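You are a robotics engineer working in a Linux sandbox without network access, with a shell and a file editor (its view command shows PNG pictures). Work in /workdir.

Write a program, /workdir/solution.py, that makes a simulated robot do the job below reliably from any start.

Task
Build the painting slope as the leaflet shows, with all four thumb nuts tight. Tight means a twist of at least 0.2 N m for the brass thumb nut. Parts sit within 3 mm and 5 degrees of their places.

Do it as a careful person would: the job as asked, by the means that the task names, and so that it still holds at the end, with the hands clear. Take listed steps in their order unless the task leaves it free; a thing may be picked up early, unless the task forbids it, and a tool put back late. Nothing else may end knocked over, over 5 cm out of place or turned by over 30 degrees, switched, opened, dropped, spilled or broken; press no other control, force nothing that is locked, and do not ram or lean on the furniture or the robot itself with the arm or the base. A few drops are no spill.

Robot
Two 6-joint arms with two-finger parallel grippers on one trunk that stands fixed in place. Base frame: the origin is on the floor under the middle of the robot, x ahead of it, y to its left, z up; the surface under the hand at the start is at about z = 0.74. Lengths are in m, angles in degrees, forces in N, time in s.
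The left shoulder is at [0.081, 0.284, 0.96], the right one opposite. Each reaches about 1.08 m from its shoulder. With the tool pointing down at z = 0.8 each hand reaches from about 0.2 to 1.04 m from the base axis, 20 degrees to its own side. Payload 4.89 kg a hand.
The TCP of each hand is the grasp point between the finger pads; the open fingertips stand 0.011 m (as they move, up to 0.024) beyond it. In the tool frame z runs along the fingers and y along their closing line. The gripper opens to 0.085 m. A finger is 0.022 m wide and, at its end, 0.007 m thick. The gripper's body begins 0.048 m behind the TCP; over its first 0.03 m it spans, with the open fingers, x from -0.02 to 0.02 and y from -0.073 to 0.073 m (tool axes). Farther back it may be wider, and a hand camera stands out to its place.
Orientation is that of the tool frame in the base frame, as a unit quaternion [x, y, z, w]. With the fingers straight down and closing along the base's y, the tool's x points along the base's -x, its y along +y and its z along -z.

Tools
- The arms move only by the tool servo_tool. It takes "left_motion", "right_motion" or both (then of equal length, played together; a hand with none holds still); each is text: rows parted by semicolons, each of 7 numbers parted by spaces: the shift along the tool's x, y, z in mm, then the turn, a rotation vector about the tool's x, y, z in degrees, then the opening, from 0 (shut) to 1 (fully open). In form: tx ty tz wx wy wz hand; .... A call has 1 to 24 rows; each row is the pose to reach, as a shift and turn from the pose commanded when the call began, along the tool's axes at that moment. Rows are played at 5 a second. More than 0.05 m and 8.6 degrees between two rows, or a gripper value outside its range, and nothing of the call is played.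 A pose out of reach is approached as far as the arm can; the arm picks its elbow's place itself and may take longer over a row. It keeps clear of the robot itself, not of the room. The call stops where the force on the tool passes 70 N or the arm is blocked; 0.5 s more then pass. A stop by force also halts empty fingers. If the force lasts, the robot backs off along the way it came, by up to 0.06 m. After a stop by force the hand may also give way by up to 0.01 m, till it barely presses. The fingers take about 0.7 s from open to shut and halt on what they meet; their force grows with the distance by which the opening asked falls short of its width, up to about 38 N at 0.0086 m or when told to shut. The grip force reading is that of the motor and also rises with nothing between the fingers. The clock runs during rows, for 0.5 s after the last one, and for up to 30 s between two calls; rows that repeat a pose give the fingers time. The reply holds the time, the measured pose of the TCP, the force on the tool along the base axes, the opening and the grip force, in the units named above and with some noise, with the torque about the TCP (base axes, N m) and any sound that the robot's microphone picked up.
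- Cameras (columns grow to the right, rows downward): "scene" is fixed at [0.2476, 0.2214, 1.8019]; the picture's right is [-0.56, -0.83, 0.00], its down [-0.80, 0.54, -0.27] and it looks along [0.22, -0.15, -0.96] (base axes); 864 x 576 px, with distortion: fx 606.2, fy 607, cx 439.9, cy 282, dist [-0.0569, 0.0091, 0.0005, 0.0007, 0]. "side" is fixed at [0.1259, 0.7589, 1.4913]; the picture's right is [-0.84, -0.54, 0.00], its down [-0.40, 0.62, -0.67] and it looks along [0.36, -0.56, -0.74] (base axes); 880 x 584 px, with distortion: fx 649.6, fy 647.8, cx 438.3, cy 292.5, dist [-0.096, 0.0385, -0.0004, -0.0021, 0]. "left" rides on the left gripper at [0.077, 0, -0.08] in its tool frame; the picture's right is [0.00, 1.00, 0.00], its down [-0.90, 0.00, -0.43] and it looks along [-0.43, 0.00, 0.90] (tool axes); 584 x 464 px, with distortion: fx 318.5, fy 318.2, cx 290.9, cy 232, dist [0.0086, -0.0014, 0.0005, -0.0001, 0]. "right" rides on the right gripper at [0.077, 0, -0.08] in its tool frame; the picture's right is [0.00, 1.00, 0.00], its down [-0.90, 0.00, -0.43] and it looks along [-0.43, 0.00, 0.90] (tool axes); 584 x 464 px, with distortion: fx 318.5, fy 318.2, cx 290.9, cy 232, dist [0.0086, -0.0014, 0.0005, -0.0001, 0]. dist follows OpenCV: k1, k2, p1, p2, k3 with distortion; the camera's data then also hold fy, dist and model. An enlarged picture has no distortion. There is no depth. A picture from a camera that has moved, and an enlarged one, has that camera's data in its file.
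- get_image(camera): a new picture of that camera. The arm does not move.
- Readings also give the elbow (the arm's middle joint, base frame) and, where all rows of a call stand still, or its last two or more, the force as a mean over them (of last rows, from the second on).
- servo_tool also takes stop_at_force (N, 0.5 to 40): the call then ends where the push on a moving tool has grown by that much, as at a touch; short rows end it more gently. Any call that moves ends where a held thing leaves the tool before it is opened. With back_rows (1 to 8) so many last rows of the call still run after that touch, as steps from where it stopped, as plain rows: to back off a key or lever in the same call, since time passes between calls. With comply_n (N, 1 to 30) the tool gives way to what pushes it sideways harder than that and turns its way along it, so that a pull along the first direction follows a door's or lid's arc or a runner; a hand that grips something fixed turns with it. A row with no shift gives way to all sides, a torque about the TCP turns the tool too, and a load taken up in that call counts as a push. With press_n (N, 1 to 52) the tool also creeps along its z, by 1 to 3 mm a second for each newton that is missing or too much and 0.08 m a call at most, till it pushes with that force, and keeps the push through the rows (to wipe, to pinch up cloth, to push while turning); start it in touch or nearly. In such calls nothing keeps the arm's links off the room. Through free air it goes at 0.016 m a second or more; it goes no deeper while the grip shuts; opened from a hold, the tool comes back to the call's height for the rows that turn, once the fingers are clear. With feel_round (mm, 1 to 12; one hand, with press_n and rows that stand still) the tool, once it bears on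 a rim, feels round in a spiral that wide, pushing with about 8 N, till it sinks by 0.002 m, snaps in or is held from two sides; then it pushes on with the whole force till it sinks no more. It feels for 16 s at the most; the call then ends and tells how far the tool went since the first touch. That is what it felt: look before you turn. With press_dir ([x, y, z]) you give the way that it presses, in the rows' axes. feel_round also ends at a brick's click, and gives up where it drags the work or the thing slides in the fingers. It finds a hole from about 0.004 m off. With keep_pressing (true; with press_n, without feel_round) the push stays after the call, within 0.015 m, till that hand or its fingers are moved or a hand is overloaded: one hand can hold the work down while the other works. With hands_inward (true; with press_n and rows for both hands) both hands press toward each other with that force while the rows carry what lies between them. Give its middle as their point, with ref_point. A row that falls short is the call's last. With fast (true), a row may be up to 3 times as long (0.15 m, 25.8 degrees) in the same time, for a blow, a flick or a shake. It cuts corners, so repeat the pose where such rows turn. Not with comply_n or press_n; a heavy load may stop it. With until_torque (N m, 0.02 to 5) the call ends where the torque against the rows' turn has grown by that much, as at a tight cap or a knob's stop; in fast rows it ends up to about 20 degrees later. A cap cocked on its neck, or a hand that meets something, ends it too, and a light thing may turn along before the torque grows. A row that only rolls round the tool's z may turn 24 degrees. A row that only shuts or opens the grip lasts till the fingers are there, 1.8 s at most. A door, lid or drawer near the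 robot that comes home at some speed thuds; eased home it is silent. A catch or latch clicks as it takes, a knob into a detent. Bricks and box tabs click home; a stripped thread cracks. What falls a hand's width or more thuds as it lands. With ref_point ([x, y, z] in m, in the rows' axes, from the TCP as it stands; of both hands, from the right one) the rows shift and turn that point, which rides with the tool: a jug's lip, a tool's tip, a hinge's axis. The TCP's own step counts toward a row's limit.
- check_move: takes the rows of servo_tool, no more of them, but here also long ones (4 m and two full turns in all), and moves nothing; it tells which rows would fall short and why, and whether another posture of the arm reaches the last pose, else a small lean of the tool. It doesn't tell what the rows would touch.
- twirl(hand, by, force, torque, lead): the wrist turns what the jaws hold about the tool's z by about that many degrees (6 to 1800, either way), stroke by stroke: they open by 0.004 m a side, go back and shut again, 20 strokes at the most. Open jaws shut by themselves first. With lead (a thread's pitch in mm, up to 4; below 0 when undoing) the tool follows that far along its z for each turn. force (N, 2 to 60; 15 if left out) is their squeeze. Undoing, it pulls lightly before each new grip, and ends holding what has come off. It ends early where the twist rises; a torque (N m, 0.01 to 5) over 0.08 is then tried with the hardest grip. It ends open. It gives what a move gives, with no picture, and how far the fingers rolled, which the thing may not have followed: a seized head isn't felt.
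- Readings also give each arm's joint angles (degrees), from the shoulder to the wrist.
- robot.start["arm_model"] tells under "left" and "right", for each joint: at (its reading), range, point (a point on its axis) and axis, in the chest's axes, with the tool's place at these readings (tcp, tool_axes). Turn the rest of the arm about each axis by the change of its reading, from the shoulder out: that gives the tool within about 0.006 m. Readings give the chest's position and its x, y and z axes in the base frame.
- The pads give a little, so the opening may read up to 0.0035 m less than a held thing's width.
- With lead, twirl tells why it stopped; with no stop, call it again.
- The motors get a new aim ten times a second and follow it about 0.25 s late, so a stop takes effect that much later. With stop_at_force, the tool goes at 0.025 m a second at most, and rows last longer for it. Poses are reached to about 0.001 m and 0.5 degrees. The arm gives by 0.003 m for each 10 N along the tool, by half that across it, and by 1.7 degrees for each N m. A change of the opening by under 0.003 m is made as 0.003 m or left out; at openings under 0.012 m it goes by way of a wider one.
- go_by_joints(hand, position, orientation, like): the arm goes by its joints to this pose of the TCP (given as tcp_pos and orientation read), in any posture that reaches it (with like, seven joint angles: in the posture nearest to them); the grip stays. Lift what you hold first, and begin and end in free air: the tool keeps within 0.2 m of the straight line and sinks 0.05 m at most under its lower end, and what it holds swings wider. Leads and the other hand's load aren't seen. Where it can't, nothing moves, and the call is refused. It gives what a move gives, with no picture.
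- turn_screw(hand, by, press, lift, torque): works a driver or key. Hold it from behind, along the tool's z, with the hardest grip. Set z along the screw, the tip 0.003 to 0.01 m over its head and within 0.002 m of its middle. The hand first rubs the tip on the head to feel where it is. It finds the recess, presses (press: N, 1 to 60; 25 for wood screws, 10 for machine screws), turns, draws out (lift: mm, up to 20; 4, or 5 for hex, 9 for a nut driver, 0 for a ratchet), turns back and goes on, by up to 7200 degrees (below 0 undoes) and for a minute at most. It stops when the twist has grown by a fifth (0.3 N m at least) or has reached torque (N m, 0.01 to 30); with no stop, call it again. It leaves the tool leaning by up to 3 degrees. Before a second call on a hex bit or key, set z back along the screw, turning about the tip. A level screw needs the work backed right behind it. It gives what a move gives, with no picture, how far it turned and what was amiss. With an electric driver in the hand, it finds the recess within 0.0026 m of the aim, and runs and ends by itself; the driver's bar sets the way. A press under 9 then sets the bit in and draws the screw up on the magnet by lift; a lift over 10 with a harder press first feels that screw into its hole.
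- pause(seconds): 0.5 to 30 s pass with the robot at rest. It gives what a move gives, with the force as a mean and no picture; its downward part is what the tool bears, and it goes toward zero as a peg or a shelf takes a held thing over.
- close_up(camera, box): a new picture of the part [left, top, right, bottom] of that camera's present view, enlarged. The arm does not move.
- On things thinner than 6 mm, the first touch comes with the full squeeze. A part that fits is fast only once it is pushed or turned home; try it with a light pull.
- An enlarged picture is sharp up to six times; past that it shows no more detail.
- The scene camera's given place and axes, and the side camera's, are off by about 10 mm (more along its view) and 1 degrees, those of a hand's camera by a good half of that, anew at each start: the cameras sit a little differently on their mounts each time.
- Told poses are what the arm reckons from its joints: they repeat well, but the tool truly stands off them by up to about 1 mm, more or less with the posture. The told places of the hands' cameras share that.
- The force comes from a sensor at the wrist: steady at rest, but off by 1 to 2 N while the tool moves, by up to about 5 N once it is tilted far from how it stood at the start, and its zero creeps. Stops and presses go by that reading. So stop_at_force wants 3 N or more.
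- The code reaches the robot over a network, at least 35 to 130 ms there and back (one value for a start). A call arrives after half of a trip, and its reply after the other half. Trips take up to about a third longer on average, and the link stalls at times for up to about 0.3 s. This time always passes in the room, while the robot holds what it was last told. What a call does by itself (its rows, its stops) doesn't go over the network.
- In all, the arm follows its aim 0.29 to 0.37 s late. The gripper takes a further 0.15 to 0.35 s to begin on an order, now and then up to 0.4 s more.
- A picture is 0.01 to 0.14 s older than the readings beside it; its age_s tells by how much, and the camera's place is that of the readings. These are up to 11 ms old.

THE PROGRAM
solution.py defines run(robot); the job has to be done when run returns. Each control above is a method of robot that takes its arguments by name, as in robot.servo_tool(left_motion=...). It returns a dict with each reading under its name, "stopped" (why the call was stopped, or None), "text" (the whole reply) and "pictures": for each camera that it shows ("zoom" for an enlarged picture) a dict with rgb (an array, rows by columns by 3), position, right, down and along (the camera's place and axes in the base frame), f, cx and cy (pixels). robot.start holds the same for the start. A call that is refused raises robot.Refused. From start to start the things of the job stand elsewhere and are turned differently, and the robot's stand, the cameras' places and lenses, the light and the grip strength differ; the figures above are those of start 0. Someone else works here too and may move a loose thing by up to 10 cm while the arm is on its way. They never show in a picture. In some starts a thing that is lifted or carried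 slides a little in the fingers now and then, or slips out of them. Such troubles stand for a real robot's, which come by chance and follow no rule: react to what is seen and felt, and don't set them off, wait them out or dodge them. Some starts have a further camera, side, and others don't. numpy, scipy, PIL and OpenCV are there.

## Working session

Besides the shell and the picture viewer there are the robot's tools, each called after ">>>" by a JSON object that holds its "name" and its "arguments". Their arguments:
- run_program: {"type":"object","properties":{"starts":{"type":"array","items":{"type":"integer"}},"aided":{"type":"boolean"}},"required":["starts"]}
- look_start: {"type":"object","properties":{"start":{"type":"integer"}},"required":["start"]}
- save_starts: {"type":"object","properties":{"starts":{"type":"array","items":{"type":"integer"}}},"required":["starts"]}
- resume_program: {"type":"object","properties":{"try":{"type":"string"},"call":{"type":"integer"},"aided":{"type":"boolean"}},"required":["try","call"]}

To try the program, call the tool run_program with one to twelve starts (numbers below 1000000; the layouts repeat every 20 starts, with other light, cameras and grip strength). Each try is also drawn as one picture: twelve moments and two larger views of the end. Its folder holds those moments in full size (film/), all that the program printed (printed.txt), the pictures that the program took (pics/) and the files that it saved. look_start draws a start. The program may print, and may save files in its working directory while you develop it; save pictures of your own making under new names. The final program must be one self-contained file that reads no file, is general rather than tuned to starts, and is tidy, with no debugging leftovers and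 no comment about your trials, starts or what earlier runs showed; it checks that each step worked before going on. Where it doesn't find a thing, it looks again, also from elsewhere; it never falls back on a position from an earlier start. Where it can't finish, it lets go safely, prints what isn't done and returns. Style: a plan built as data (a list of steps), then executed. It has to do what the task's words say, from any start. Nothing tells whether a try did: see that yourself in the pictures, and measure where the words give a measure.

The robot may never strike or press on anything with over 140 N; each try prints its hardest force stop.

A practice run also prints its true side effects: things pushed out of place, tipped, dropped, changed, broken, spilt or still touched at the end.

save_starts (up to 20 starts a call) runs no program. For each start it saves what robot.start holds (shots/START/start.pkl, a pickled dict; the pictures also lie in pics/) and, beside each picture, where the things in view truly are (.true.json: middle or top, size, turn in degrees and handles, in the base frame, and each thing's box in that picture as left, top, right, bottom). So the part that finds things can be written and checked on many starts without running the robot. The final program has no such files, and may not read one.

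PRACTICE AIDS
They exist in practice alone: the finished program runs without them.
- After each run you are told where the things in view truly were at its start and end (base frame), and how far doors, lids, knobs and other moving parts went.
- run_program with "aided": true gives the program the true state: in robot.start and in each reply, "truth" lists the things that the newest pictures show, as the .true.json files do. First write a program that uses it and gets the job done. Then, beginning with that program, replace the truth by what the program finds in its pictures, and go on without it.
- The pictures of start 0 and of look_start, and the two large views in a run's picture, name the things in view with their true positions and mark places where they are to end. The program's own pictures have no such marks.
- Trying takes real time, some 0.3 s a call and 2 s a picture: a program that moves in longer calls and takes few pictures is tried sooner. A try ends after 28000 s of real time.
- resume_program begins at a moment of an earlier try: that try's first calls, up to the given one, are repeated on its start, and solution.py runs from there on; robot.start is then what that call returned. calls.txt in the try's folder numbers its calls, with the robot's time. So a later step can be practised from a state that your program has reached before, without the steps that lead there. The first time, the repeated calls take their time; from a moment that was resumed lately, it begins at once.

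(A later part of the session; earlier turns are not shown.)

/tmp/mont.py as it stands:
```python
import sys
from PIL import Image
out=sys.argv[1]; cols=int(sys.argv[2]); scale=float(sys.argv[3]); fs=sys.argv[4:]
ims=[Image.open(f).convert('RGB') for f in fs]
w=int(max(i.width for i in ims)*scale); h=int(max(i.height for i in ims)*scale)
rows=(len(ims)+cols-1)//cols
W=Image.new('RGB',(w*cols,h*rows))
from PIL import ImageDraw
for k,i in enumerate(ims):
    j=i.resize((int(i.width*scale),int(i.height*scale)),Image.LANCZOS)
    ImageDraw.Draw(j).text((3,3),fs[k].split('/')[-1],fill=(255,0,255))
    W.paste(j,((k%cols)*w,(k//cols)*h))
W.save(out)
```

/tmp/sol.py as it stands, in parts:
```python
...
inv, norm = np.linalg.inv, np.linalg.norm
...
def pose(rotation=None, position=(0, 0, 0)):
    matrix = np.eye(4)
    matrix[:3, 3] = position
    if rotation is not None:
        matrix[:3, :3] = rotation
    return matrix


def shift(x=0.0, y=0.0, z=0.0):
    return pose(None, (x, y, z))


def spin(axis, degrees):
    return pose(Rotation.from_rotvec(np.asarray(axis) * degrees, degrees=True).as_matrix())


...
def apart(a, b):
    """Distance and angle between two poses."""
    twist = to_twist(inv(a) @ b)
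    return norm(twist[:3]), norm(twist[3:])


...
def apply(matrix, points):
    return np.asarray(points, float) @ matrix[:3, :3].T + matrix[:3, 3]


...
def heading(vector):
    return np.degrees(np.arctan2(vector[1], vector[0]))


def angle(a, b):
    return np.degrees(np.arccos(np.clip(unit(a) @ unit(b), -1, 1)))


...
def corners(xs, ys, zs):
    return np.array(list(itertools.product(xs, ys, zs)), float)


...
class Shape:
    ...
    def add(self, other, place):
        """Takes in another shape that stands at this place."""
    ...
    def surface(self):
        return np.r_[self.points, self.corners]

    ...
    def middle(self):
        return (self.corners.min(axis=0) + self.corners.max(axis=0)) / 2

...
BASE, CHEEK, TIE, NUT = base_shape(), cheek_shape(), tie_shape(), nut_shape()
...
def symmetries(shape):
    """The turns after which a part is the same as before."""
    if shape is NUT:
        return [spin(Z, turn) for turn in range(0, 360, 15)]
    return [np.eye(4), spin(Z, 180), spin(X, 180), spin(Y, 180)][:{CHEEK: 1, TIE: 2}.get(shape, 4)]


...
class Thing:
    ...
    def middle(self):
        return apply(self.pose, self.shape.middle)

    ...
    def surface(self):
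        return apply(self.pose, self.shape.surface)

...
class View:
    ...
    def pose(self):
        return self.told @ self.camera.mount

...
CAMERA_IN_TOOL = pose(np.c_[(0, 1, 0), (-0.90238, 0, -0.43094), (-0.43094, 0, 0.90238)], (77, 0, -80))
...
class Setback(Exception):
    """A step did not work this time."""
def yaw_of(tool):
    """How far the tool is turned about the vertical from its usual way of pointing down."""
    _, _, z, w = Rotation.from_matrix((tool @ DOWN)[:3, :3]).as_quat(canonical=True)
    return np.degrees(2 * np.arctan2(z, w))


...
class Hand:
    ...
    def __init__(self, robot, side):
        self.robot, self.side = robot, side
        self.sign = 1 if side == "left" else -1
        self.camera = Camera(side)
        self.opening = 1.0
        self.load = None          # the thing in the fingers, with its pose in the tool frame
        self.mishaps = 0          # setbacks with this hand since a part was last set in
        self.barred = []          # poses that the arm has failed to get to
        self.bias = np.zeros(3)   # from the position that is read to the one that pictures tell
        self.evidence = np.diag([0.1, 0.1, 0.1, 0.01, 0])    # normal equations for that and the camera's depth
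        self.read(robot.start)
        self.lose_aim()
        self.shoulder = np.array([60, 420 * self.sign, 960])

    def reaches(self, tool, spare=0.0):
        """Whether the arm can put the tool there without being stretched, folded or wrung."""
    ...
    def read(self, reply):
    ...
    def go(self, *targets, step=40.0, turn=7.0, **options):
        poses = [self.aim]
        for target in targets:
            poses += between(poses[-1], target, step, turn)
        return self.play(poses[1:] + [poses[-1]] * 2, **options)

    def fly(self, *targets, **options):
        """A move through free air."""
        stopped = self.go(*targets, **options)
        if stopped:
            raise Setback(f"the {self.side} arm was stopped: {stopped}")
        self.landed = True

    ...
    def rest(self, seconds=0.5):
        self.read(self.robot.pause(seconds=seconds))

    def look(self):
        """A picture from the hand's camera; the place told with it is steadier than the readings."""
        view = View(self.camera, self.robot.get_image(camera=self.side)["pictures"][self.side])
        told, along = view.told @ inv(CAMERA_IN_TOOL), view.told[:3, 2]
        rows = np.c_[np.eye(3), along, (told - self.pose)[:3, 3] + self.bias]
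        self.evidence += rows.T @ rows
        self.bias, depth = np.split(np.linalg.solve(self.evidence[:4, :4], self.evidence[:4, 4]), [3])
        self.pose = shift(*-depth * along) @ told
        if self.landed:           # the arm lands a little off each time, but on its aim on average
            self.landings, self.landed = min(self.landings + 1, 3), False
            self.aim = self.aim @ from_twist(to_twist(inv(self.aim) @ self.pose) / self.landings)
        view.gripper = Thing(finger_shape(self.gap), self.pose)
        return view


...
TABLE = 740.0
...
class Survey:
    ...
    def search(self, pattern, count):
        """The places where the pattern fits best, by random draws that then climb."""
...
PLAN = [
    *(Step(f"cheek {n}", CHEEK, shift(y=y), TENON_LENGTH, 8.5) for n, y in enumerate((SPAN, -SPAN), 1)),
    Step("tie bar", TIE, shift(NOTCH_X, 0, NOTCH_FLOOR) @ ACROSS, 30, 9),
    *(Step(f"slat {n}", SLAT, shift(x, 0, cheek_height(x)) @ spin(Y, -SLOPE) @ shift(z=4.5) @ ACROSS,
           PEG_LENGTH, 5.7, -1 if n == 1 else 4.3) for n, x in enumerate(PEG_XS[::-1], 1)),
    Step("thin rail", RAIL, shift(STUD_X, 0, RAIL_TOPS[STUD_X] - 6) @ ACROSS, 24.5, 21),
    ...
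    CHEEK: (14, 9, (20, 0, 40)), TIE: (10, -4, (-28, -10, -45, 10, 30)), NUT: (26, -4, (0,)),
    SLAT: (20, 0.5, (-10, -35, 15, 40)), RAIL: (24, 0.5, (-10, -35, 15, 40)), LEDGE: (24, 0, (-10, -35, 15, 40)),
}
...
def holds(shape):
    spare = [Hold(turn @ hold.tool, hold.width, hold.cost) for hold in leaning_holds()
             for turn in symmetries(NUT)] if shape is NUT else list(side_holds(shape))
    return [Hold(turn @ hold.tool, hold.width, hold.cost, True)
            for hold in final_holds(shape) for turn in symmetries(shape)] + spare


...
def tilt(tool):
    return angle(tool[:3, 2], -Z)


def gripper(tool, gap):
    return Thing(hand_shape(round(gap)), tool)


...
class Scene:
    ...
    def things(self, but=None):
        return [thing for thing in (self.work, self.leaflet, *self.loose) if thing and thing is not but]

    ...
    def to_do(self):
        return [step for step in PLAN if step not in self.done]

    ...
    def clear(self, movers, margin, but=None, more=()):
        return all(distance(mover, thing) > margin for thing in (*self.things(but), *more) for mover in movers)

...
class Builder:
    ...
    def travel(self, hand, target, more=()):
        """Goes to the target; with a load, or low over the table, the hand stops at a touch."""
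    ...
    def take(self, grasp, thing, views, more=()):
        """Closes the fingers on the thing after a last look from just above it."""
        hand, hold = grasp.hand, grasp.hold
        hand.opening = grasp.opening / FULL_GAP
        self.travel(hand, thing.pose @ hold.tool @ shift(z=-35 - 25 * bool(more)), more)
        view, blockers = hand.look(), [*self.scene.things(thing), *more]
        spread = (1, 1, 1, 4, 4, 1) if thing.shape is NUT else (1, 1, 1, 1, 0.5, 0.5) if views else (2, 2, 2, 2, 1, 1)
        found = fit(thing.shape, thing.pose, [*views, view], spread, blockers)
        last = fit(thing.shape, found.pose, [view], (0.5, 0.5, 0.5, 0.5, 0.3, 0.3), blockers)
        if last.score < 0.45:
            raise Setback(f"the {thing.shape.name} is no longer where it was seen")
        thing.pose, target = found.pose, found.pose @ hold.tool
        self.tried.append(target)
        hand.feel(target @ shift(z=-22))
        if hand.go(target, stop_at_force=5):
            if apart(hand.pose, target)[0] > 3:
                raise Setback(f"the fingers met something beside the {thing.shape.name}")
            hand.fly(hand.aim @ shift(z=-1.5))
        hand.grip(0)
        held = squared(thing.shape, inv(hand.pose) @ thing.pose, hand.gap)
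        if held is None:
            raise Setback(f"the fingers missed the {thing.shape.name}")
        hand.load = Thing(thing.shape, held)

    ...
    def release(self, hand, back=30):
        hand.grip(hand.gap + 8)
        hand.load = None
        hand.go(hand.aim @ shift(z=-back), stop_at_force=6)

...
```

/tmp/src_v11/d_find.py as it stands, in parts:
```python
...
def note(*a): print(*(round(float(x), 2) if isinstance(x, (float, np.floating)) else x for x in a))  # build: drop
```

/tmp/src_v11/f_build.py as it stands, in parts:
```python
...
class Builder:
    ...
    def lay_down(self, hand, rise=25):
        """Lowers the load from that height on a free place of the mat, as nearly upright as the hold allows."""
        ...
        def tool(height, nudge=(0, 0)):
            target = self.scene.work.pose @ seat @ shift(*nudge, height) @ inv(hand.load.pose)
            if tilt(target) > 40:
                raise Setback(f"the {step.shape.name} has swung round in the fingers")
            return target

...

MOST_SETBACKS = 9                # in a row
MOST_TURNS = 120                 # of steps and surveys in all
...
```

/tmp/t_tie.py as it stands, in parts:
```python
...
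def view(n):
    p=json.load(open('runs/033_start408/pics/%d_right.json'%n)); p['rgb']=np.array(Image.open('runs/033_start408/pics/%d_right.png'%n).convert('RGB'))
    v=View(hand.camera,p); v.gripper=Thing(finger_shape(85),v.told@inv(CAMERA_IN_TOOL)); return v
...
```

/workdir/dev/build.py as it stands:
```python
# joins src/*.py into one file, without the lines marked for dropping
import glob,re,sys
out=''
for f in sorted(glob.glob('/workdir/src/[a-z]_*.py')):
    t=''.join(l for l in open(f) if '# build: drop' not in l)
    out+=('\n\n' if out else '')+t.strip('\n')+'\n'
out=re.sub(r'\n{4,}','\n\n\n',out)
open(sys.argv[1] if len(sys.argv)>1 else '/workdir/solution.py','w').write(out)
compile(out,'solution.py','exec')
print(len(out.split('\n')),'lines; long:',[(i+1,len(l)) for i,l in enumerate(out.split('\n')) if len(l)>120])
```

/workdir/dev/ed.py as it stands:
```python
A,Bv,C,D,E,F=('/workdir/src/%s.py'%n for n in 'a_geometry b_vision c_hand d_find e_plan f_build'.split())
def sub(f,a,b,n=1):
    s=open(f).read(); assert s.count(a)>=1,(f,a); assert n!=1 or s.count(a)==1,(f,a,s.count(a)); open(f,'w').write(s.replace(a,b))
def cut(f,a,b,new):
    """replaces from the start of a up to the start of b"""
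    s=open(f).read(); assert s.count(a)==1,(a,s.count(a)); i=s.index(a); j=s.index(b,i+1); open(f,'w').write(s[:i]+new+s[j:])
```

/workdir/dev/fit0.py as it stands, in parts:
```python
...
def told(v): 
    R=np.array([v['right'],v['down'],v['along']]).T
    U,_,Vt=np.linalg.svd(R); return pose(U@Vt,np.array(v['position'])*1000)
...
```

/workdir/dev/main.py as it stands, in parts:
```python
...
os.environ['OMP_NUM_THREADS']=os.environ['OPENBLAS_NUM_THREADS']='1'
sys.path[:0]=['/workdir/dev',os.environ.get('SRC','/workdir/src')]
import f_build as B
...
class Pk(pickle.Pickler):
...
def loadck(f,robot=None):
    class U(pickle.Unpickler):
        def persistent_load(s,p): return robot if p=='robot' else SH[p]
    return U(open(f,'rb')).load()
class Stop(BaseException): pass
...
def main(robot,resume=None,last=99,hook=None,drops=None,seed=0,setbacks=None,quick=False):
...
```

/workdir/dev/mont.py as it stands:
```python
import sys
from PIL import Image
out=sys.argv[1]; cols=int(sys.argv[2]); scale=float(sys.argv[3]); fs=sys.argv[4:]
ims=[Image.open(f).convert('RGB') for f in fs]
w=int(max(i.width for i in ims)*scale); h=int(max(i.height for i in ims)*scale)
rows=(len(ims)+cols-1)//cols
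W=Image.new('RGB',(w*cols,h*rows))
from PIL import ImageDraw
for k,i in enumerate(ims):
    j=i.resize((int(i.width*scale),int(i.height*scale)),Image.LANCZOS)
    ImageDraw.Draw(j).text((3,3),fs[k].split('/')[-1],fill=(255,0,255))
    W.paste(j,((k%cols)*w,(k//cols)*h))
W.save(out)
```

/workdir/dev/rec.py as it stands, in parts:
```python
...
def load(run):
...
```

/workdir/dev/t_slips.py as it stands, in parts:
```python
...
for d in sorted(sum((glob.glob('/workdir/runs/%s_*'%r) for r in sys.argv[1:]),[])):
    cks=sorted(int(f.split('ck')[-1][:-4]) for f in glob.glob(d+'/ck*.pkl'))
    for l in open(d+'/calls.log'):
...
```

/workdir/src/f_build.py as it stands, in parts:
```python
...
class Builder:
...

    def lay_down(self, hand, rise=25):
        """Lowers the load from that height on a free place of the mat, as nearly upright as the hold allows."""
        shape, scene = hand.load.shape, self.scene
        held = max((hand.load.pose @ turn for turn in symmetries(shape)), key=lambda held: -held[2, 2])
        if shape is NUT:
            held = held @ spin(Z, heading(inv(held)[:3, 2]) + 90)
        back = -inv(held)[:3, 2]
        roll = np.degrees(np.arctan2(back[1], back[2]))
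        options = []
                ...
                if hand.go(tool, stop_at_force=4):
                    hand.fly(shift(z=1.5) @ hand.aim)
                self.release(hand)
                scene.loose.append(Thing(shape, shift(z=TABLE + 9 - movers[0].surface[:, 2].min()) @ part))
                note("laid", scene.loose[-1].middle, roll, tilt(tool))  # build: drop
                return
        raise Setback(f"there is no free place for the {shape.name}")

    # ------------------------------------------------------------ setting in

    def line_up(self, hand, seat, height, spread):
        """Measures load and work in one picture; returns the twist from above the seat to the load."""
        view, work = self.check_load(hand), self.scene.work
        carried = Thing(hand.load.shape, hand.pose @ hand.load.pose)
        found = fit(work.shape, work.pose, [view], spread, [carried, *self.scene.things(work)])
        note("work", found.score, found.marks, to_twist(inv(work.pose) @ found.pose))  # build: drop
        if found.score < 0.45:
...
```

```bash
cd /workdir; cat > /tmp/t_s.py <<'EOF'
import glob,re,collections,sys,pickle
import numpy as np
def vec(s): return np.array(s.split(),float)
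rows=[]
for f in sorted(glob.glob('/workdir/runs/03[579]*/calls.log')):
    byn={int(l.split()[0]):l for l in open(f).read().split('\n') if l[:1].isdigit()}
    T=open(f[:-9]+'out.txt').read().split('== ')
    for t,t2 in zip(T,T[1:]):
        m=re.match(r'(\d+) slat (\d) call (\d+) +real',t)
        if not m: continue
        n0=int(m.group(3)); n1=int(re.search(r'call (\d+)',t2).group(1))
        ins=re.findall(r'inspected (\w+) slat [\d.]+ \[(.*?)\]',t); dn=re.findall(r'down \[(.*?)\] \[(.*?)\]',t); held=re.findall(r'held [\d.]+ [\d.]+ \[(.*?)\]',t)
        g=[eval(re.search(r' p(\[.*?\])',byn[n]).group(1))[2] for n in range(n0+1,n1) if "{'stop_at_force': 5}" in byn[n]]
        st=['STOP' in byn[n] for n in range(n0+1,n1) if "{'stop_at_force': 8}" in byn[n]]
        if ins and dn and len(g)==1 and len(ins)==1 and 750<vec(ins[0][1])[2]<756:
            rows.append((g[0],vec(ins[0][1])[2],int(m.group(2)),vec(dn[0][0])[2],vec(dn[0][1])[2],st[0],len(dn),f.split('/')[-2],ins[0][0]))
rows.sort()
print('slat z',np.mean([r[1] for r in rows]),np.std([r[1] for r in rows]),'tool-slat',np.mean([r[0]-r[1] for r in rows]),np.std([r[0]-r[1] for r in rows]))
for r in rows:
    if r[2]>1 and (r[0]<778.15 or r[5] or r[6]>1): print(*r)
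EOF
python /tmp/t_s.py
```

```text
slat z 753.9296629213484 0.7407837474832203 tool-slat 24.256853932584278 0.6932444410659208
770.2 750.02 5 4.66 -0.54 False 1 037_start421 left
770.4 750.24 5 3.9 -0.06 False 1 037_start501 left
776.5 752.57 3 3.65 -1.79 False 1 035_start411 left
777.1 753.36 3 5.04 0.05 False 1 035_start416 left
777.1 753.55 2 5.08 -0.07 False 1 037_start412 left
777.3 753.29 2 4.48 -1.81 False 1 035_start411 left
777.4 753.36 4 4.12 -2.17 False 1 035_start411 left
777.5 753.66 3 4.65 0.4 False 1 035_start412 left
777.6 753.69 5 4.85 0.21 False 1 035_start418 left
777.7 753.68 5 4.54 0.34 False 1 035_start412 left
777.8 753.5 4 4.32 0.66 False 1 035_start412 left
777.9 753.45 5 4.43 0.74 False 1 037_start412 left
777.9 753.61 4 3.92 0.13 False 1 035_start418 left
777.9 753.77 4 4.19 0.88 False 1 035_start413 left
777.9 753.78 3 4.36 0.29 False 1 037_start412 left
777.9 754.05 2 4.4 -0.75 False 1 035_start410 left
778.0 753.31 2 4.56 0.33 False 1 035_start418 left
778.0 753.81 2 4.05 0.19 False 1 039_start630 left
778.0 754.21 5 4.55 -0.44 False 1 037_start414 left
778.1 753.57 2 4.25 0.03 False 1 035_start412 left
778.1 753.57 3 4.85 0.66 False 1 035_start418 left
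778.1 753.7 4 4.43 0.29 False 1 037_start412 left
778.1 753.72 2 4.4 -0.26 False 1 035_start417 left
778.1 753.81 5 4.52 0.69 False 1 037_start424 left
778.1 753.87 5 4.26 0.9 False 1 035_start415 left
```

```bash
cd /workdir; grep -n pause runs/038_start630/calls.txt | tr '\n' ';'; echo; grep "^==" runs/039_start630/out.txt; python - <<'EOF'
import os,glob
r='/workdir/runs/038_start630/pics/'
fs=sorted((f for f in glob.glob(r+'*.png') if '/000_' not in f),key=lambda f:int(f.split('/')[-1].split('_')[0]))
C=[l.split() for l in open(r+'../calls.txt')]
gi=[c for c in C if c[3]=='get_image']
ps=[int(c[0]) for c in C if c[3]=='pause'][::2]
sel=[]
for p in ps[1:7]:
    s=[(c,f) for c,f in zip(gi,fs) if int(c[0])<p][-3:]
    sel+=[x for x in s if x not in sel]
print([(c[0],c[1],f.split('/')[-1]) for c,f in sel])
os.system('python /workdir/dev/mont.py /tmp/m.png 4 0.7 '+' '.join(f for c,f in sel))
EOF
```

```text
1:1 1.1 s pause;2:2 2.2 s pause;122:122 258.0 s pause;123:123 259.1 s pause;171:171 365.4 s pause;172:172 366.5 s pause;217:217 461.2 s pause;218:218 462.4 s pause;272:272 590.5 s pause;273:273 591.6 s pause;323:323 715.7 s pause;324:324 716.8 s pause;328:328 738.0 s pause;329:329 739.2 s pause;333:333 758.4 s pause;334:334 759.5 s pause;338:338 777.4 s pause;339:339 778.5 s pause;343:343 797.1 s pause;344:344 798.2 s pause;348:348 817.7 s pause;349:349 818.9 s pause;
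== 0 cheek 1 call 0 lost real 0 cpu 0
== 0 cheek 1 call 55  real 116 cpu 24
== 1 cheek 2 call 82  real 203 cpu 26
== 2 tie bar call 108  real 288 cpu 28
== 3 slat 1 call 133  real 360 cpu 31
== 4 slat 2 call 159  real 423 cpu 33
== 4 slat 2 call 174 lost real 453 cpu 36
== 4 slat 2 call 211  real 529 cpu 52
== 5 slat 3 call 237  real 601 cpu 54
[('112', '239.6', '138_right.png'), ('115', '247.0', '141_right.png'), ('120', '254.8', '147_right.png'), ('161', '346.6', '193_right.png'), ('163', '349.1', '195_right.png'), ('166', '357.4', '198_right.png'), ('209', '446.5', '245_left.png'), ('211', '449.1', '247_left.png'), ('214', '456.6', '250_left.png'), ('262', '562.3', '302_left.png'), ('267', '570.4', '307_left.png'), ('270', '588.5', '311_left.png'), ('314', '685.3', '357_left.png'), ('317', '693.3', '361_left.png'), ('322', '701.4', '366_left.png'), ('326', '719.3', '370_left.png')]
```

View /tmp/m.png

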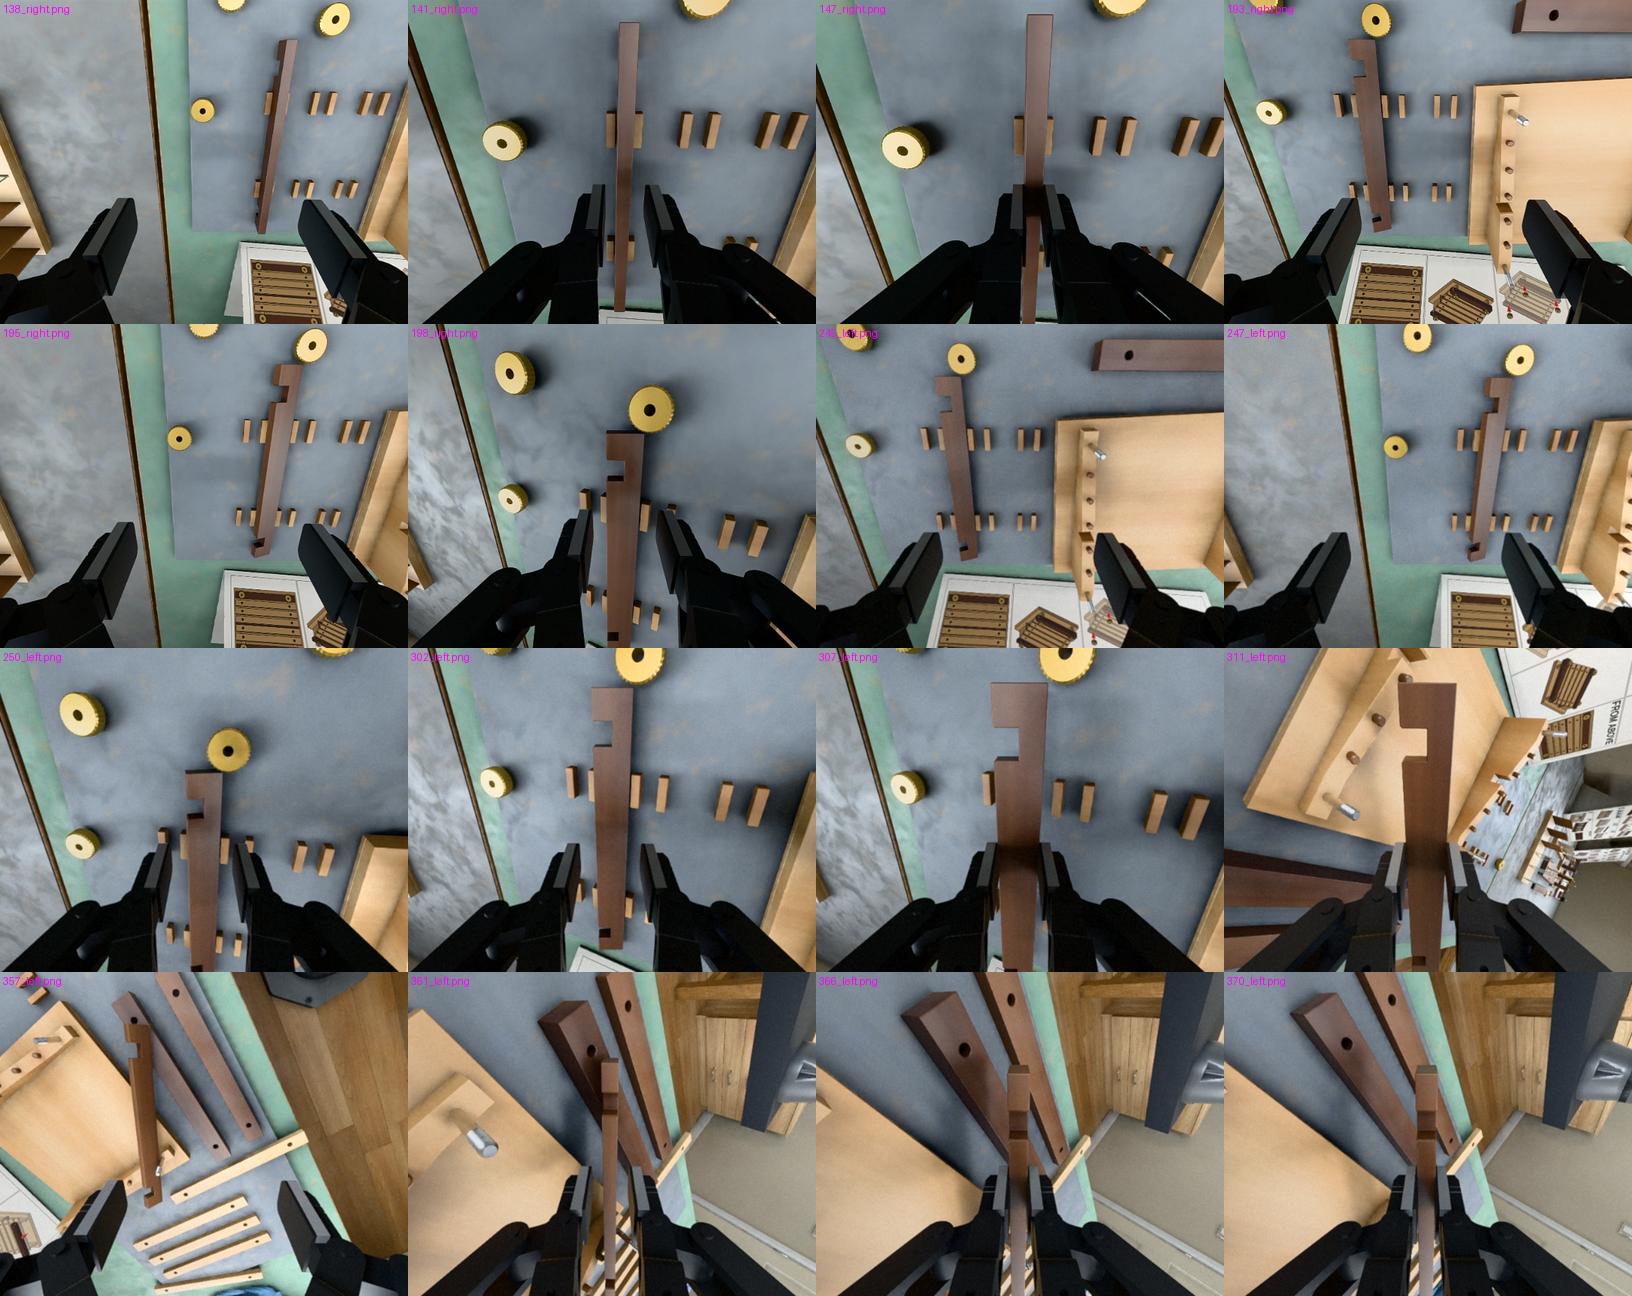

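```bash
cd /workdir; cat > /tmp/t_l.py <<'EOF'
import sys,time,glob,os; sys.path[:0]=['/workdir/dev','/workdir/src']
from main import *
import f_build
from f_build import *
f_build.note=lambda *a:None
class Found(Exception): pass
def trav(b,hand,target,more=()): raise Found(target)
Builder.travel=trav
runs=sorted(glob.glob('/workdir/runs/034_start40*')+glob.glob('/workdir/runs/035_start41[0-35-9]')+glob.glob('/workdir/runs/037_start42*')+['/workdir/runs/037_start414'])
for run in runs[int(sys.argv[1])::2]:
    out=[]; seen=set()
    for f in sorted(glob.glob(run+'/ck*.pkl'),key=lambda f:int(f.split('ck')[-1][:-4])):
        b,lost,n=loadck(f)
        if lost or not b.scene.to_do(): continue
        scene=b.scene; step=scene.to_do()[0]; k=PLAN.index(step)
        if k not in(0,1,2,3) or k in seen: continue
        seen.add(k)
        scene.loose.remove(min((t for t in scene.loose if t.shape is step.shape),key=lambda t:-t.middle[1] if k<3 else abs(t.middle[1]-scene.mat.pose[1,3]-260)))
        r=''
        for face in ((90,180) if k<3 else (90,)):
            hold=min((h for h in holds(step.shape) if not h.final and abs(angle(h.tool[:3,2],-Z)-face)<2 and abs(h.tool[0,3])<30),key=lambda h:h.cost,default=None)
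            for hand in b.hands:
                hand.load=Thing(step.shape,inv(hold.tool)); hand.gap=hold.width; t=time.time()
                try: b.lay_down(hand)
                except Found as e:
                    p=e.args[0]@hand.load.pose; r+='B' if p[2,3]-25>749+18 and norm(p[:2,3]-scene.work.pose[:2,3])<90 else 'm'
                except Setback: r+='-'
                r+='%.0f'%min(time.time()-t,9)
            r+=' '
        out.append(step.name[:2]+' '+r)
    print(run[-3:],'| '.join(out),flush=True)
EOF
timeout 570 python /tmp/t_l.py 0 > /tmp/o1 2>&1 & timeout 570 python /tmp/t_l.py 1 > /tmp/o2 2>&1; wait; sort /tmp/o1 /tmp/o2
```

```text
404 ch m7m6 m3m3 | ch m9m9 m5m5 | ti m3m7 m3m7 | sl m7m7 
407 ch m9m8 m2m2 | ch m9m9 m3m3 | ti m1m7 m2m7 | sl m2m7 
408 ch -9-9 m6m5 | ch -9-9 m3m3 | ti m7m8 m7m9 | sl m7m8 
410 ch -9-9 m9m5 | ch -9-9 m3m7 | ti m4m9 m2m9 | sl m2m8 
411 ch m7m8 m5m7 | ch m1m1 m2m2 | ti m1m8 m2-9 | sl m1m8 
412 ch m9-9 m3m2 | ch m9-9 m3m4 | ti m2m9 m6m6 | sl m5m5 
413 ch -9-9 m6m6 | ch m9-9 m5m8 | ti m2-9 m3m9 | sl m1m1 
415 ch -9-9 m5m5 | ch m2m2 m4m4 | ti m1m1 -9m9 | sl m8m8 
416 ch m9m9 m3m2 | ch m9m9 m3m3 | ti m1m1 m1m1 | sl m1m1 
417 ch -9-9 m7m7 | ch -9-9 m4m9 | ti m2-9 -9-9 | sl -9-9 
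```

```bash
cd /workdir; cat > /tmp/e2.py <<'EOF'
import sys; sys.path[:0]=['/workdir/dev']
from ed import *
cut(F,"    def lay_down(self, hand, rise=25):","    # ------------------------------------------------------------ setting in",'''    def free_places(self, hand, rest, top):
        """Costs, load poses and tool poses for laying the load on a flat thing, as nearly upright as it can be."""
        shape, scene = hand.load.shape, self.scene
        held = max((hand.load.pose @ turn for turn in symmetries(shape)), key=lambda held: -held[2, 2])
        if shape is NUT:
            held = held @ spin(Z, heading(inv(held)[:3, 2]) + 90)
        back = -inv(held)[:3, 2]
        roll = np.degrees(np.arctan2(back[1], back[2]))
        standing = np.concatenate([scene.clutter, *(thing.surface for thing in scene.things())])
        standing = cKDTree(standing[standing[:, 2] > top + 4, :2])
        grid = apply(rest.pose, corners(range(-160, 161, 10), range(-370, 371, 10), (0,))) * (1, 1, 0)
        for swing, turn in itertools.product((50, 35), range(0, 360, 30)):
            lying = spin(Z, heading(rest.pose[:3, 0]) + turn) @ spin(X, np.sign(roll) * max(abs(roll) - swing, 0))
            part, fingers = Thing(shape, lying), gripper(lying @ inv(held), hand.gap + 8)
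            underside = part.surface[:, 2].min()
            low = min(underside, fingers.surface[:, 2].min())
            borne = apply(inv(rest.pose), grid[:, None] + 0.6 * apply(lying, shape.corners) + 0.4 * part.middle)
            spots = grid[(abs(borne[..., :2]) < rest.shape.corners.max(axis=0)[:2] - 12).all(axis=(1, 2))]
            outline = np.r_[part.surface[::5], fingers.surface[fingers.surface[:, 2] < low + 15]]
            rooms = standing.query((spots[:, None] + outline)[..., :2], distance_upper_bound=25)[0].min(axis=1)
            cost = abs(yaw_of(fingers.pose)) + 40 * (underside - low) - 2 * swing
            for spot, room in zip(spots[rooms > 4], rooms[rooms > 4].clip(0, 25)):
                place = shift(*spot[:2], top + 1.5 - low)
                yield cost + norm(spot[:2] - (500, 50)) / 2 - 12 * room, place @ lying, place @ fingers.pose

    def lay_down(self, hand, rise=25):
        """Lowers the load from that height on a free place of the mat; a cheek or the tie bar also on the base."""
        shape, scene = hand.load.shape, self.scene
        options = list(self.free_places(hand, scene.mat, TABLE + 9))
        if shape in (CHEEK, TIE) and shape is scene.to_do()[0].shape:
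            options += self.free_places(hand, Thing(BASE, scene.work.pose), scene.work.pose[2, 3])
        for _, part, tool in sorted(options, key=lambda option: option[0]):
            movers = Thing(shape, shift(z=4) @ part), gripper(shift(z=4) @ tool, hand.gap + 12)
            if hand.reaches(tool, 10) and hand.reaches(shift(z=rise) @ tool) and scene.clear(movers, 4):
                self.travel(hand, shift(z=rise) @ tool)
                if hand.go(tool, stop_at_force=4):
                    hand.fly(shift(z=1.5) @ hand.aim)
                self.release(hand)
                scene.loose.append(Thing(shape, shift(z=-1.5) @ part))
                note("laid", scene.loose[-1].middle, tilt(tool))  # build: drop
                return
        raise Setback(f"there is no free place for the {shape.name}")

''')
EOF
cp -r src /tmp/src_v11b; python /tmp/e2.py
sed -i 's/p\[2,3\]-25>749+18 and norm(p\[:2,3\]-scene.work.pose\[:2,3\])<90/norm(p[:2,3]-scene.work.pose[:2,3])<95/' /tmp/t_l.py
timeout 570 python /tmp/t_l.py 0 > /tmp/o1 2>&1 & timeout 570 python /tmp/t_l.py 1 > /tmp/o2 2>&1; wait; sort /tmp/o1 /tmp/o2
```

```text
404 ch B3B3 B3B3 | ch B3B3 B3B3 | ti B2B1 B1B2 | sl m1m1 
407 ch B3B3 B3B3 | ch B3B3 B3B3 | ti B1B1 m1m1 | sl m1m1 
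408 ch B3B3 B3B3 | ch B3B3 B3B3 | ti B1B1 B1B1 | sl m1m1 
410 ch B3B3 B3B3 | ch B3B3 B3B3 | ti B2B2 B2B2 | sl m1m1 
411 ch B3B3 B3B3 | ch B3B3 B3B3 | ti B2B2 B2B2 | sl m1m1 
412 ch B3B3 B3B3 | ch B3B3 B3B3 | ti m1B1 m1B1 | sl m1m1 
413 ch B3B3 B3B3 | ch B3B3 B3B3 | ti B1B1 B1B1 | sl m1m1 
414 ch B3B3 B3B3 | ch B3B3 B3B3 | ti B1B1 B1B1 | sl m1m1 
415 ch B3B3 B3B3 | ch B4B4 B3B3 | ti B1B1 B1B1 | sl m1m1 
416 ch B3B3 B3B3 | ch B3B3 B3B3 | ti B1B1 m1m1 | sl m1m1 
417 ch B3B3 B3B3 | ch B4B4 B3B3 | ti B1B1 B1B1 | sl m1m1 
418 ch B3B3 B3B3 | ch B3B3 B3B3 | ti B2B2 B2B2 | sl m1m1 
419 ch m3m3 m3m3 | ch m3m3 m3m3 | ti B1B1 B1B1 | sl m1m1 
420 ch B3B3 B3B3 | ch B3B3 B3B3 | ti B2B2 B2B2 | sl m1m1 
421 ch B3B3 B3B3 | ch B3B3 B3B3 | ti B1B1 m1B1 | sl m1m1 
422 ch B3B3 B3B3 | ch B3B3 B3B3 | ti B2B2 B2B2 | sl m1m1 
423 ch B3B3 B3B3 | ch B3B3 B3B3 | ti B1B1 B1B1 | sl m1m1 
424 ch B3B3 B3B3 | ch B3B3 B3B3 | ti B1B1 B1B1 | sl m1m1 
425 ch B3B3 B3B3 | ch B3B3 B3B3 | ti B1B1 B1B1 | sl m1m1 
426 ch B3B3 B3B3 | ch B3B3 B3B3 | ti B1B1 B1B1 | sl m1m1 
```

```bash
cd /workdir; cat > /tmp/t_b2.py <<'EOF'
import glob,re,collections,sys,pickle
sys.path[:0]=['/workdir/dev','/workdir/src']
from main import *
from f_build import *
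data=[]
for f in sorted(glob.glob('/workdir/runs/0[23]*/calls.log')):
    try: log=pickle.load(open(f[:-9]+'log.pkl','rb'))
    except: continue
    if not log or log[0]['n']>10: continue
    byn={int(l.split()[0]):l for l in open(f).read().split('\n') if l[:1].isdigit()}
    for side in('right','left'):
        R=[]
        for q in log:
            l=byn.get(q['n']-1,'')
            if q['cam']==side and "['%s']"%side in l and 'STOP' not in l:
                p=np.array(eval(re.search(r' p(\[.*?\])',l).group(1)))
                cam=pose(np.c_[q['right'],q['down'],q['along']],np.array(q['position'])*1000)
                R.append(np.c_[np.eye(3),cam[:3,:3],(cam@inv(CAMERA_IN_TOOL))[:3,3]-p])
        if len(R)>25: data.append((f.split('/')[-2],side,R))
def est(R,prior,n):
    E=np.diag([*prior,0.])+sum(r.T@r for r in R[:n]); s=np.linalg.solve(E[:6,:6],E[:6,6]); return s[:3],s[3:]
print(len(data))
for name,side,R in data:
    b,m=est(R,[.02,.02,.02,.003,.003,.003],999)
    if norm(m)>0.45: print(name,side,len(R),b,m,'after12',est(R,[.1,.1,.1,.05,.05,.02],12)[1])
for prior in([.1,.1,.1,1e3,1e3,.01],[.1,.1,.1,.03,.03,.01],[.1,.1,.1,.05,.05,.02],[.1,.1,.1,.1,.1,.05],[.05,.05,.05,.05,.05,.03]):
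  for n in(12,25):
    M=np.array([CAMERA_IN_TOOL[:3,:3]@est(R,prior,n)[1] for name,side,R in data if norm(est(R,[.02,.02,.02,.003,.003,.003],999)[1])<0.6])
    print(prior,n,M.mean(0),M.std(0),abs(M).max(0))
EOF
python /tmp/t_b2.py
```

```text
118
021_start106 left 112 [0.08 0.42 0.63] [-0.05 -0.14  2.21] after12 [ 0.06 -0.04  1.93]
021_start109 right 70 [ 0.36 -0.47  0.28] [ 0.01 -0.42  0.34] after12 [ 0.08 -0.45  0.36]
021_start15 left 116 [-0.52  0.24  0.35] [ 0.05 -0.01  3.74] after12 [0.06 0.2  3.54]
022_start114 right 164 [ 0.36 -0.51  0.13] [-0.04 -0.05  0.59] after12 [-0.03 -0.1   0.68]
030_start326 left 164 [-0.43  0.43  0.63] [0.05 0.01 3.91] after12 [0.15 0.12 3.66]
035_start415 left 99 [-0.04 -0.53  0.25] [0.04 0.1  7.03] after12 [0.04 0.19 6.82]
037_start420 left 152 [-0.62 -0.13  0.59] [-0.07 -0.06  0.61] after12 [-0.03 -0.16  0.71]
039_start635 left 37 [-0.48  0.34  0.63] [ 0.06 -1.29  0.04] after12 [ 0.05 -1.2  -0.27]
[0.1, 0.1, 0.1, 1000.0, 1000.0, 0.01] 12 [-0.01  0.    0.03] [0.06 0.   0.14] [0.23 0.   0.48]
[0.1, 0.1, 0.1, 1000.0, 1000.0, 0.01] 25 [-0.02  0.    0.04] [0.05 0.   0.11] [0.29 0.   0.61]
[0.1, 0.1, 0.1, 0.03, 0.03, 0.01] 12 [-0.01  0.01  0.06] [0.07 0.1  0.2 ] [0.25 0.33 0.67]
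[0.1, 0.1, 0.1, 0.03, 0.03, 0.01] 25 [-0.01  0.    0.08] [0.06 0.1  0.17] [0.28 0.28 0.7 ]
[0.1, 0.1, 0.1, 0.05, 0.05, 0.02] 12 [-0.01  0.01  0.06] [0.07 0.1  0.2 ] [0.25 0.33 0.66]
[0.1, 0.1, 0.1, 0.05, 0.05, 0.02] 25 [-0.01  0.    0.07] [0.06 0.09 0.17] [0.28 0.28 0.7 ]
[0.1, 0.1, 0.1, 0.1, 0.1, 0.05] 12 [-0.01  0.01  0.06] [0.07 0.1  0.19] [0.25 0.32 0.62]
[0.1, 0.1, 0.1, 0.1, 0.1, 0.05] 25 [-0.01  0.    0.07] [0.06 0.09 0.16] [0.28 0.28 0.68]
[0.05, 0.05, 0.05, 0.05, 0.05, 0.03] 12 [-0.01  0.01  0.08] [0.07 0.1  0.2 ] [0.26 0.33 0.67]
[0.05, 0.05, 0.05, 0.05, 0.05, 0.03] 25 [-0.02  0.    0.09] [0.06 0.09 0.17] [0.28 0.28 0.7 ]
```

```bash
cd /workdir; cat > /tmp/e3.py <<'EOF'
import sys; sys.path[:0]=['/workdir/dev']
from ed import *
sub(C,"        self.evidence = np.diag([0.1, 0.1, 0.1, 0.01, 0])    # normal equations for that and the camera's depth\n",
"        self.evidence = np.diag([0.1, 0.1, 0.1, 0.05, 0.05, 0.01, 0])    # for that and the camera's told offset\n")
cut(C,"        told, along = view.told @ inv(CAMERA_IN_TOOL)","        if self.landed:",'''        told, axes = view.told @ inv(CAMERA_IN_TOOL), view.told[:3, :3]
        rows = np.c_[np.eye(3), axes, (told - self.pose)[:3, 3] + self.bias]
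        self.evidence += rows.T @ rows
        self.bias, offset = np.split(np.linalg.solve(self.evidence[:6, :6], self.evidence[:6, 6]), 2)
        self.pose = shift(*-axes @ offset) @ told
''')
sub(C,"        self.barred = []  ","        self.misses = 0           # how often in a row the fingers have shut on nothing\n        self.barred = []  ")
sub(E,"SLAT: (20, 0.5, ","SLAT: (20, 0, ")
sub(E,"PEG_LENGTH, 5.7, ","PEG_LENGTH, 5.9, ")
sub(F,"        thing.pose, target = found.pose, found.pose @ hold.tool\n",
"        deeper = hand.misses % 4             # fingers that come too high ride up over a flat part\n        thing.pose, target = found.pose, found.pose @ hold.tool @ shift(z=deeper)\n")
sub(F,"            if apart(hand.pose, target)[0] > 3:","            if apart(hand.pose, target)[0] > 3 + deeper:")
sub(F,"        if held is None:\n","        hand.misses = hand.misses + 1 if hand.gap < 4 else 0\n        if held is None:\n")
sub(F,'''                place = shift(*spot[:2], top + 1.5 - low)
                yield cost + norm(spot[:2] - (500, 50)) / 2 - 12 * room, place @ lying, place @ fingers.pose
''','''                yield (cost + norm(spot[:2] - (500, 50)) / 2 - 12 * room,
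                       shift(*spot[:2], top - underside) @ lying, shift(*spot[:2], top + 1.5 - low) @ fingers.pose)
''')
sub(F,"            cost = abs(yaw_of(fingers.pose)) + 40 * (underside - low) - 2 * swing\n","            cost = abs(yaw_of(fingers.pose)) + 40 * (underside - low) - 2 * swing + 150 * (rest.shape is BASE)\n")
sub(F,"Thing(shape, shift(z=4) @ part), gripper(shift(z=4) @ tool, hand.gap + 12)","Thing(shape, shift(z=6) @ part), gripper(shift(z=4) @ tool, hand.gap + 12)")
sub(F,"scene.loose.append(Thing(shape, shift(z=-1.5) @ part))","scene.loose.append(Thing(shape, part))")
# old checkpoints
s=open('/workdir/dev/main.py').read()
s=s.replace("    return U(open(f,'rb')).load()","""    r=U(open(f,'rb')).load()
    for h in r[0].hands:
        h.__dict__.setdefault('misses',0)
        if len(h.evidence)==5:
            e=np.diag([0,0,0,1e3,1e3,0,0.]); k=[0,1,2,5,6]; e[np.ix_(k,k)]=h.evidence; h.evidence=e
    return r""")
open('/workdir/dev/main.py','w').write(s)
EOF
python /tmp/e3.py; python dev/build.py /tmp/sol.py; python /tmp/unused.py
timeout 570 python /tmp/t_l.py 0 > /tmp/o1 2>&1 & timeout 570 python /tmp/t_l.py 1 > /tmp/o2 2>&1; wait; sort /tmp/o1 /tmp/o2
```

```text
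2024 lines; long: []
def run
undefined set()
404 ch B3B3 m3m3 | ch B3B3 m3m3 | ti m2m2 m2m1 | sl m1m1 
407 ch m3m3 m3m3 | ch m3m3 m3m3 | ti m1m1 m1m1 | sl m1m1 
408 ch B3B3 B3B3 | ch B3B3 m3B3 | ti m1m1 m1m1 | sl m1m1 
410 ch B3B3 B3B3 | ch B3B3 m3B3 | ti m2m2 m2m2 | sl m1m1 
411 ch m3B3 B3B3 | ch m3B3 B3B3 | ti m2m2 m2m2 | sl m1m1 
412 ch B3B3 B3B3 | ch B3B3 m3m3 | ti m1m1 m1m1 | sl m1m1 
413 ch B3B3 B3B3 | ch B3B3 m3B3 | ti m1m1 m1m1 | sl m1m1 
414 ch B3B3 B3B3 | ch B3B3 B3B3 | ti m1m1 m1m1 | sl m1m1 
415 ch B3B3 B3B3 | ch B3B3 B3B3 | ti B1B1 B1B1 | sl m1m1 
416 ch m3m3 m3m3 | ch m3m3 m3m3 | ti m1m1 m1m1 | sl m1m1 
417 ch B3B3 B3B3 | ch B3B3 B3B3 | ti m1m1 m1m1 | sl m1m1 
418 ch B3B3 B3B3 | ch B3B3 B3B2 | ti m1m1 m1m1 | sl m1m1 
419 ch m3m3 m3m3 | ch m3m3 m3m3 | ti m1m1 m1m1 | sl m1m1 
420 ch B3B3 B3B3 | ch B3B3 B3B3 | ti B1B1 m1m1 | sl m1m1 
421 ch B3B3 B3B3 | ch B3B3 m2B2 | ti m1m1 m1m1 | sl m1m1 
422 ch B3B3 B3B3 | ch B3B3 B3B3 | ti B1B1 B1B1 | sl m1m1 
423 ch B3B3 B3B3 | ch B3B3 B3B3 | ti m1m1 m1m1 | sl m1m1 
424 ch B3B3 B3B3 | ch B3B3 m3m3 | ti m1m1 m1m1 | sl m1m1 
425 ch B3B3 B3B3 | ch B3B3 B3B3 | ti B1B1 B1B1 | sl m1m1 
426 ch B3B3 B3B3 | ch B3B3 m3B3 | ti m1B1 m1B1 | sl m1m1 
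```

```bash
cd /workdir; sed -i 's/^MOST_SETBACKS = 9  /MOST_SETBACKS = 14 /' src/f_build.py; grep -n "^MOST_" src/f_build.py; cat > solution.py <<'EOF'
import sys,os; sys.path[:0]=['/workdir/dev','/workdir/src']
import main as M
def run(robot):
    B=M.B
    if os.getcwd().endswith('635'): return M.main(robot,setbacks=2,last=5)
    seen=set(); ho=B.Builder.hand_over
    def hand_over(b,giver,step):
        if step not in seen: seen.add(step); print('FORCED LAY'); return False
        return ho(b,giver,step)
    B.Builder.hand_over=hand_over
    M.main(robot,setbacks=7,last=2,drops=lambda k:1.0,seed=5)
EOF
```

```text
647:MOST_SETBACKS = 14               # in a row
648:MOST_TURNS = 120                 # of steps and surveys in all
```

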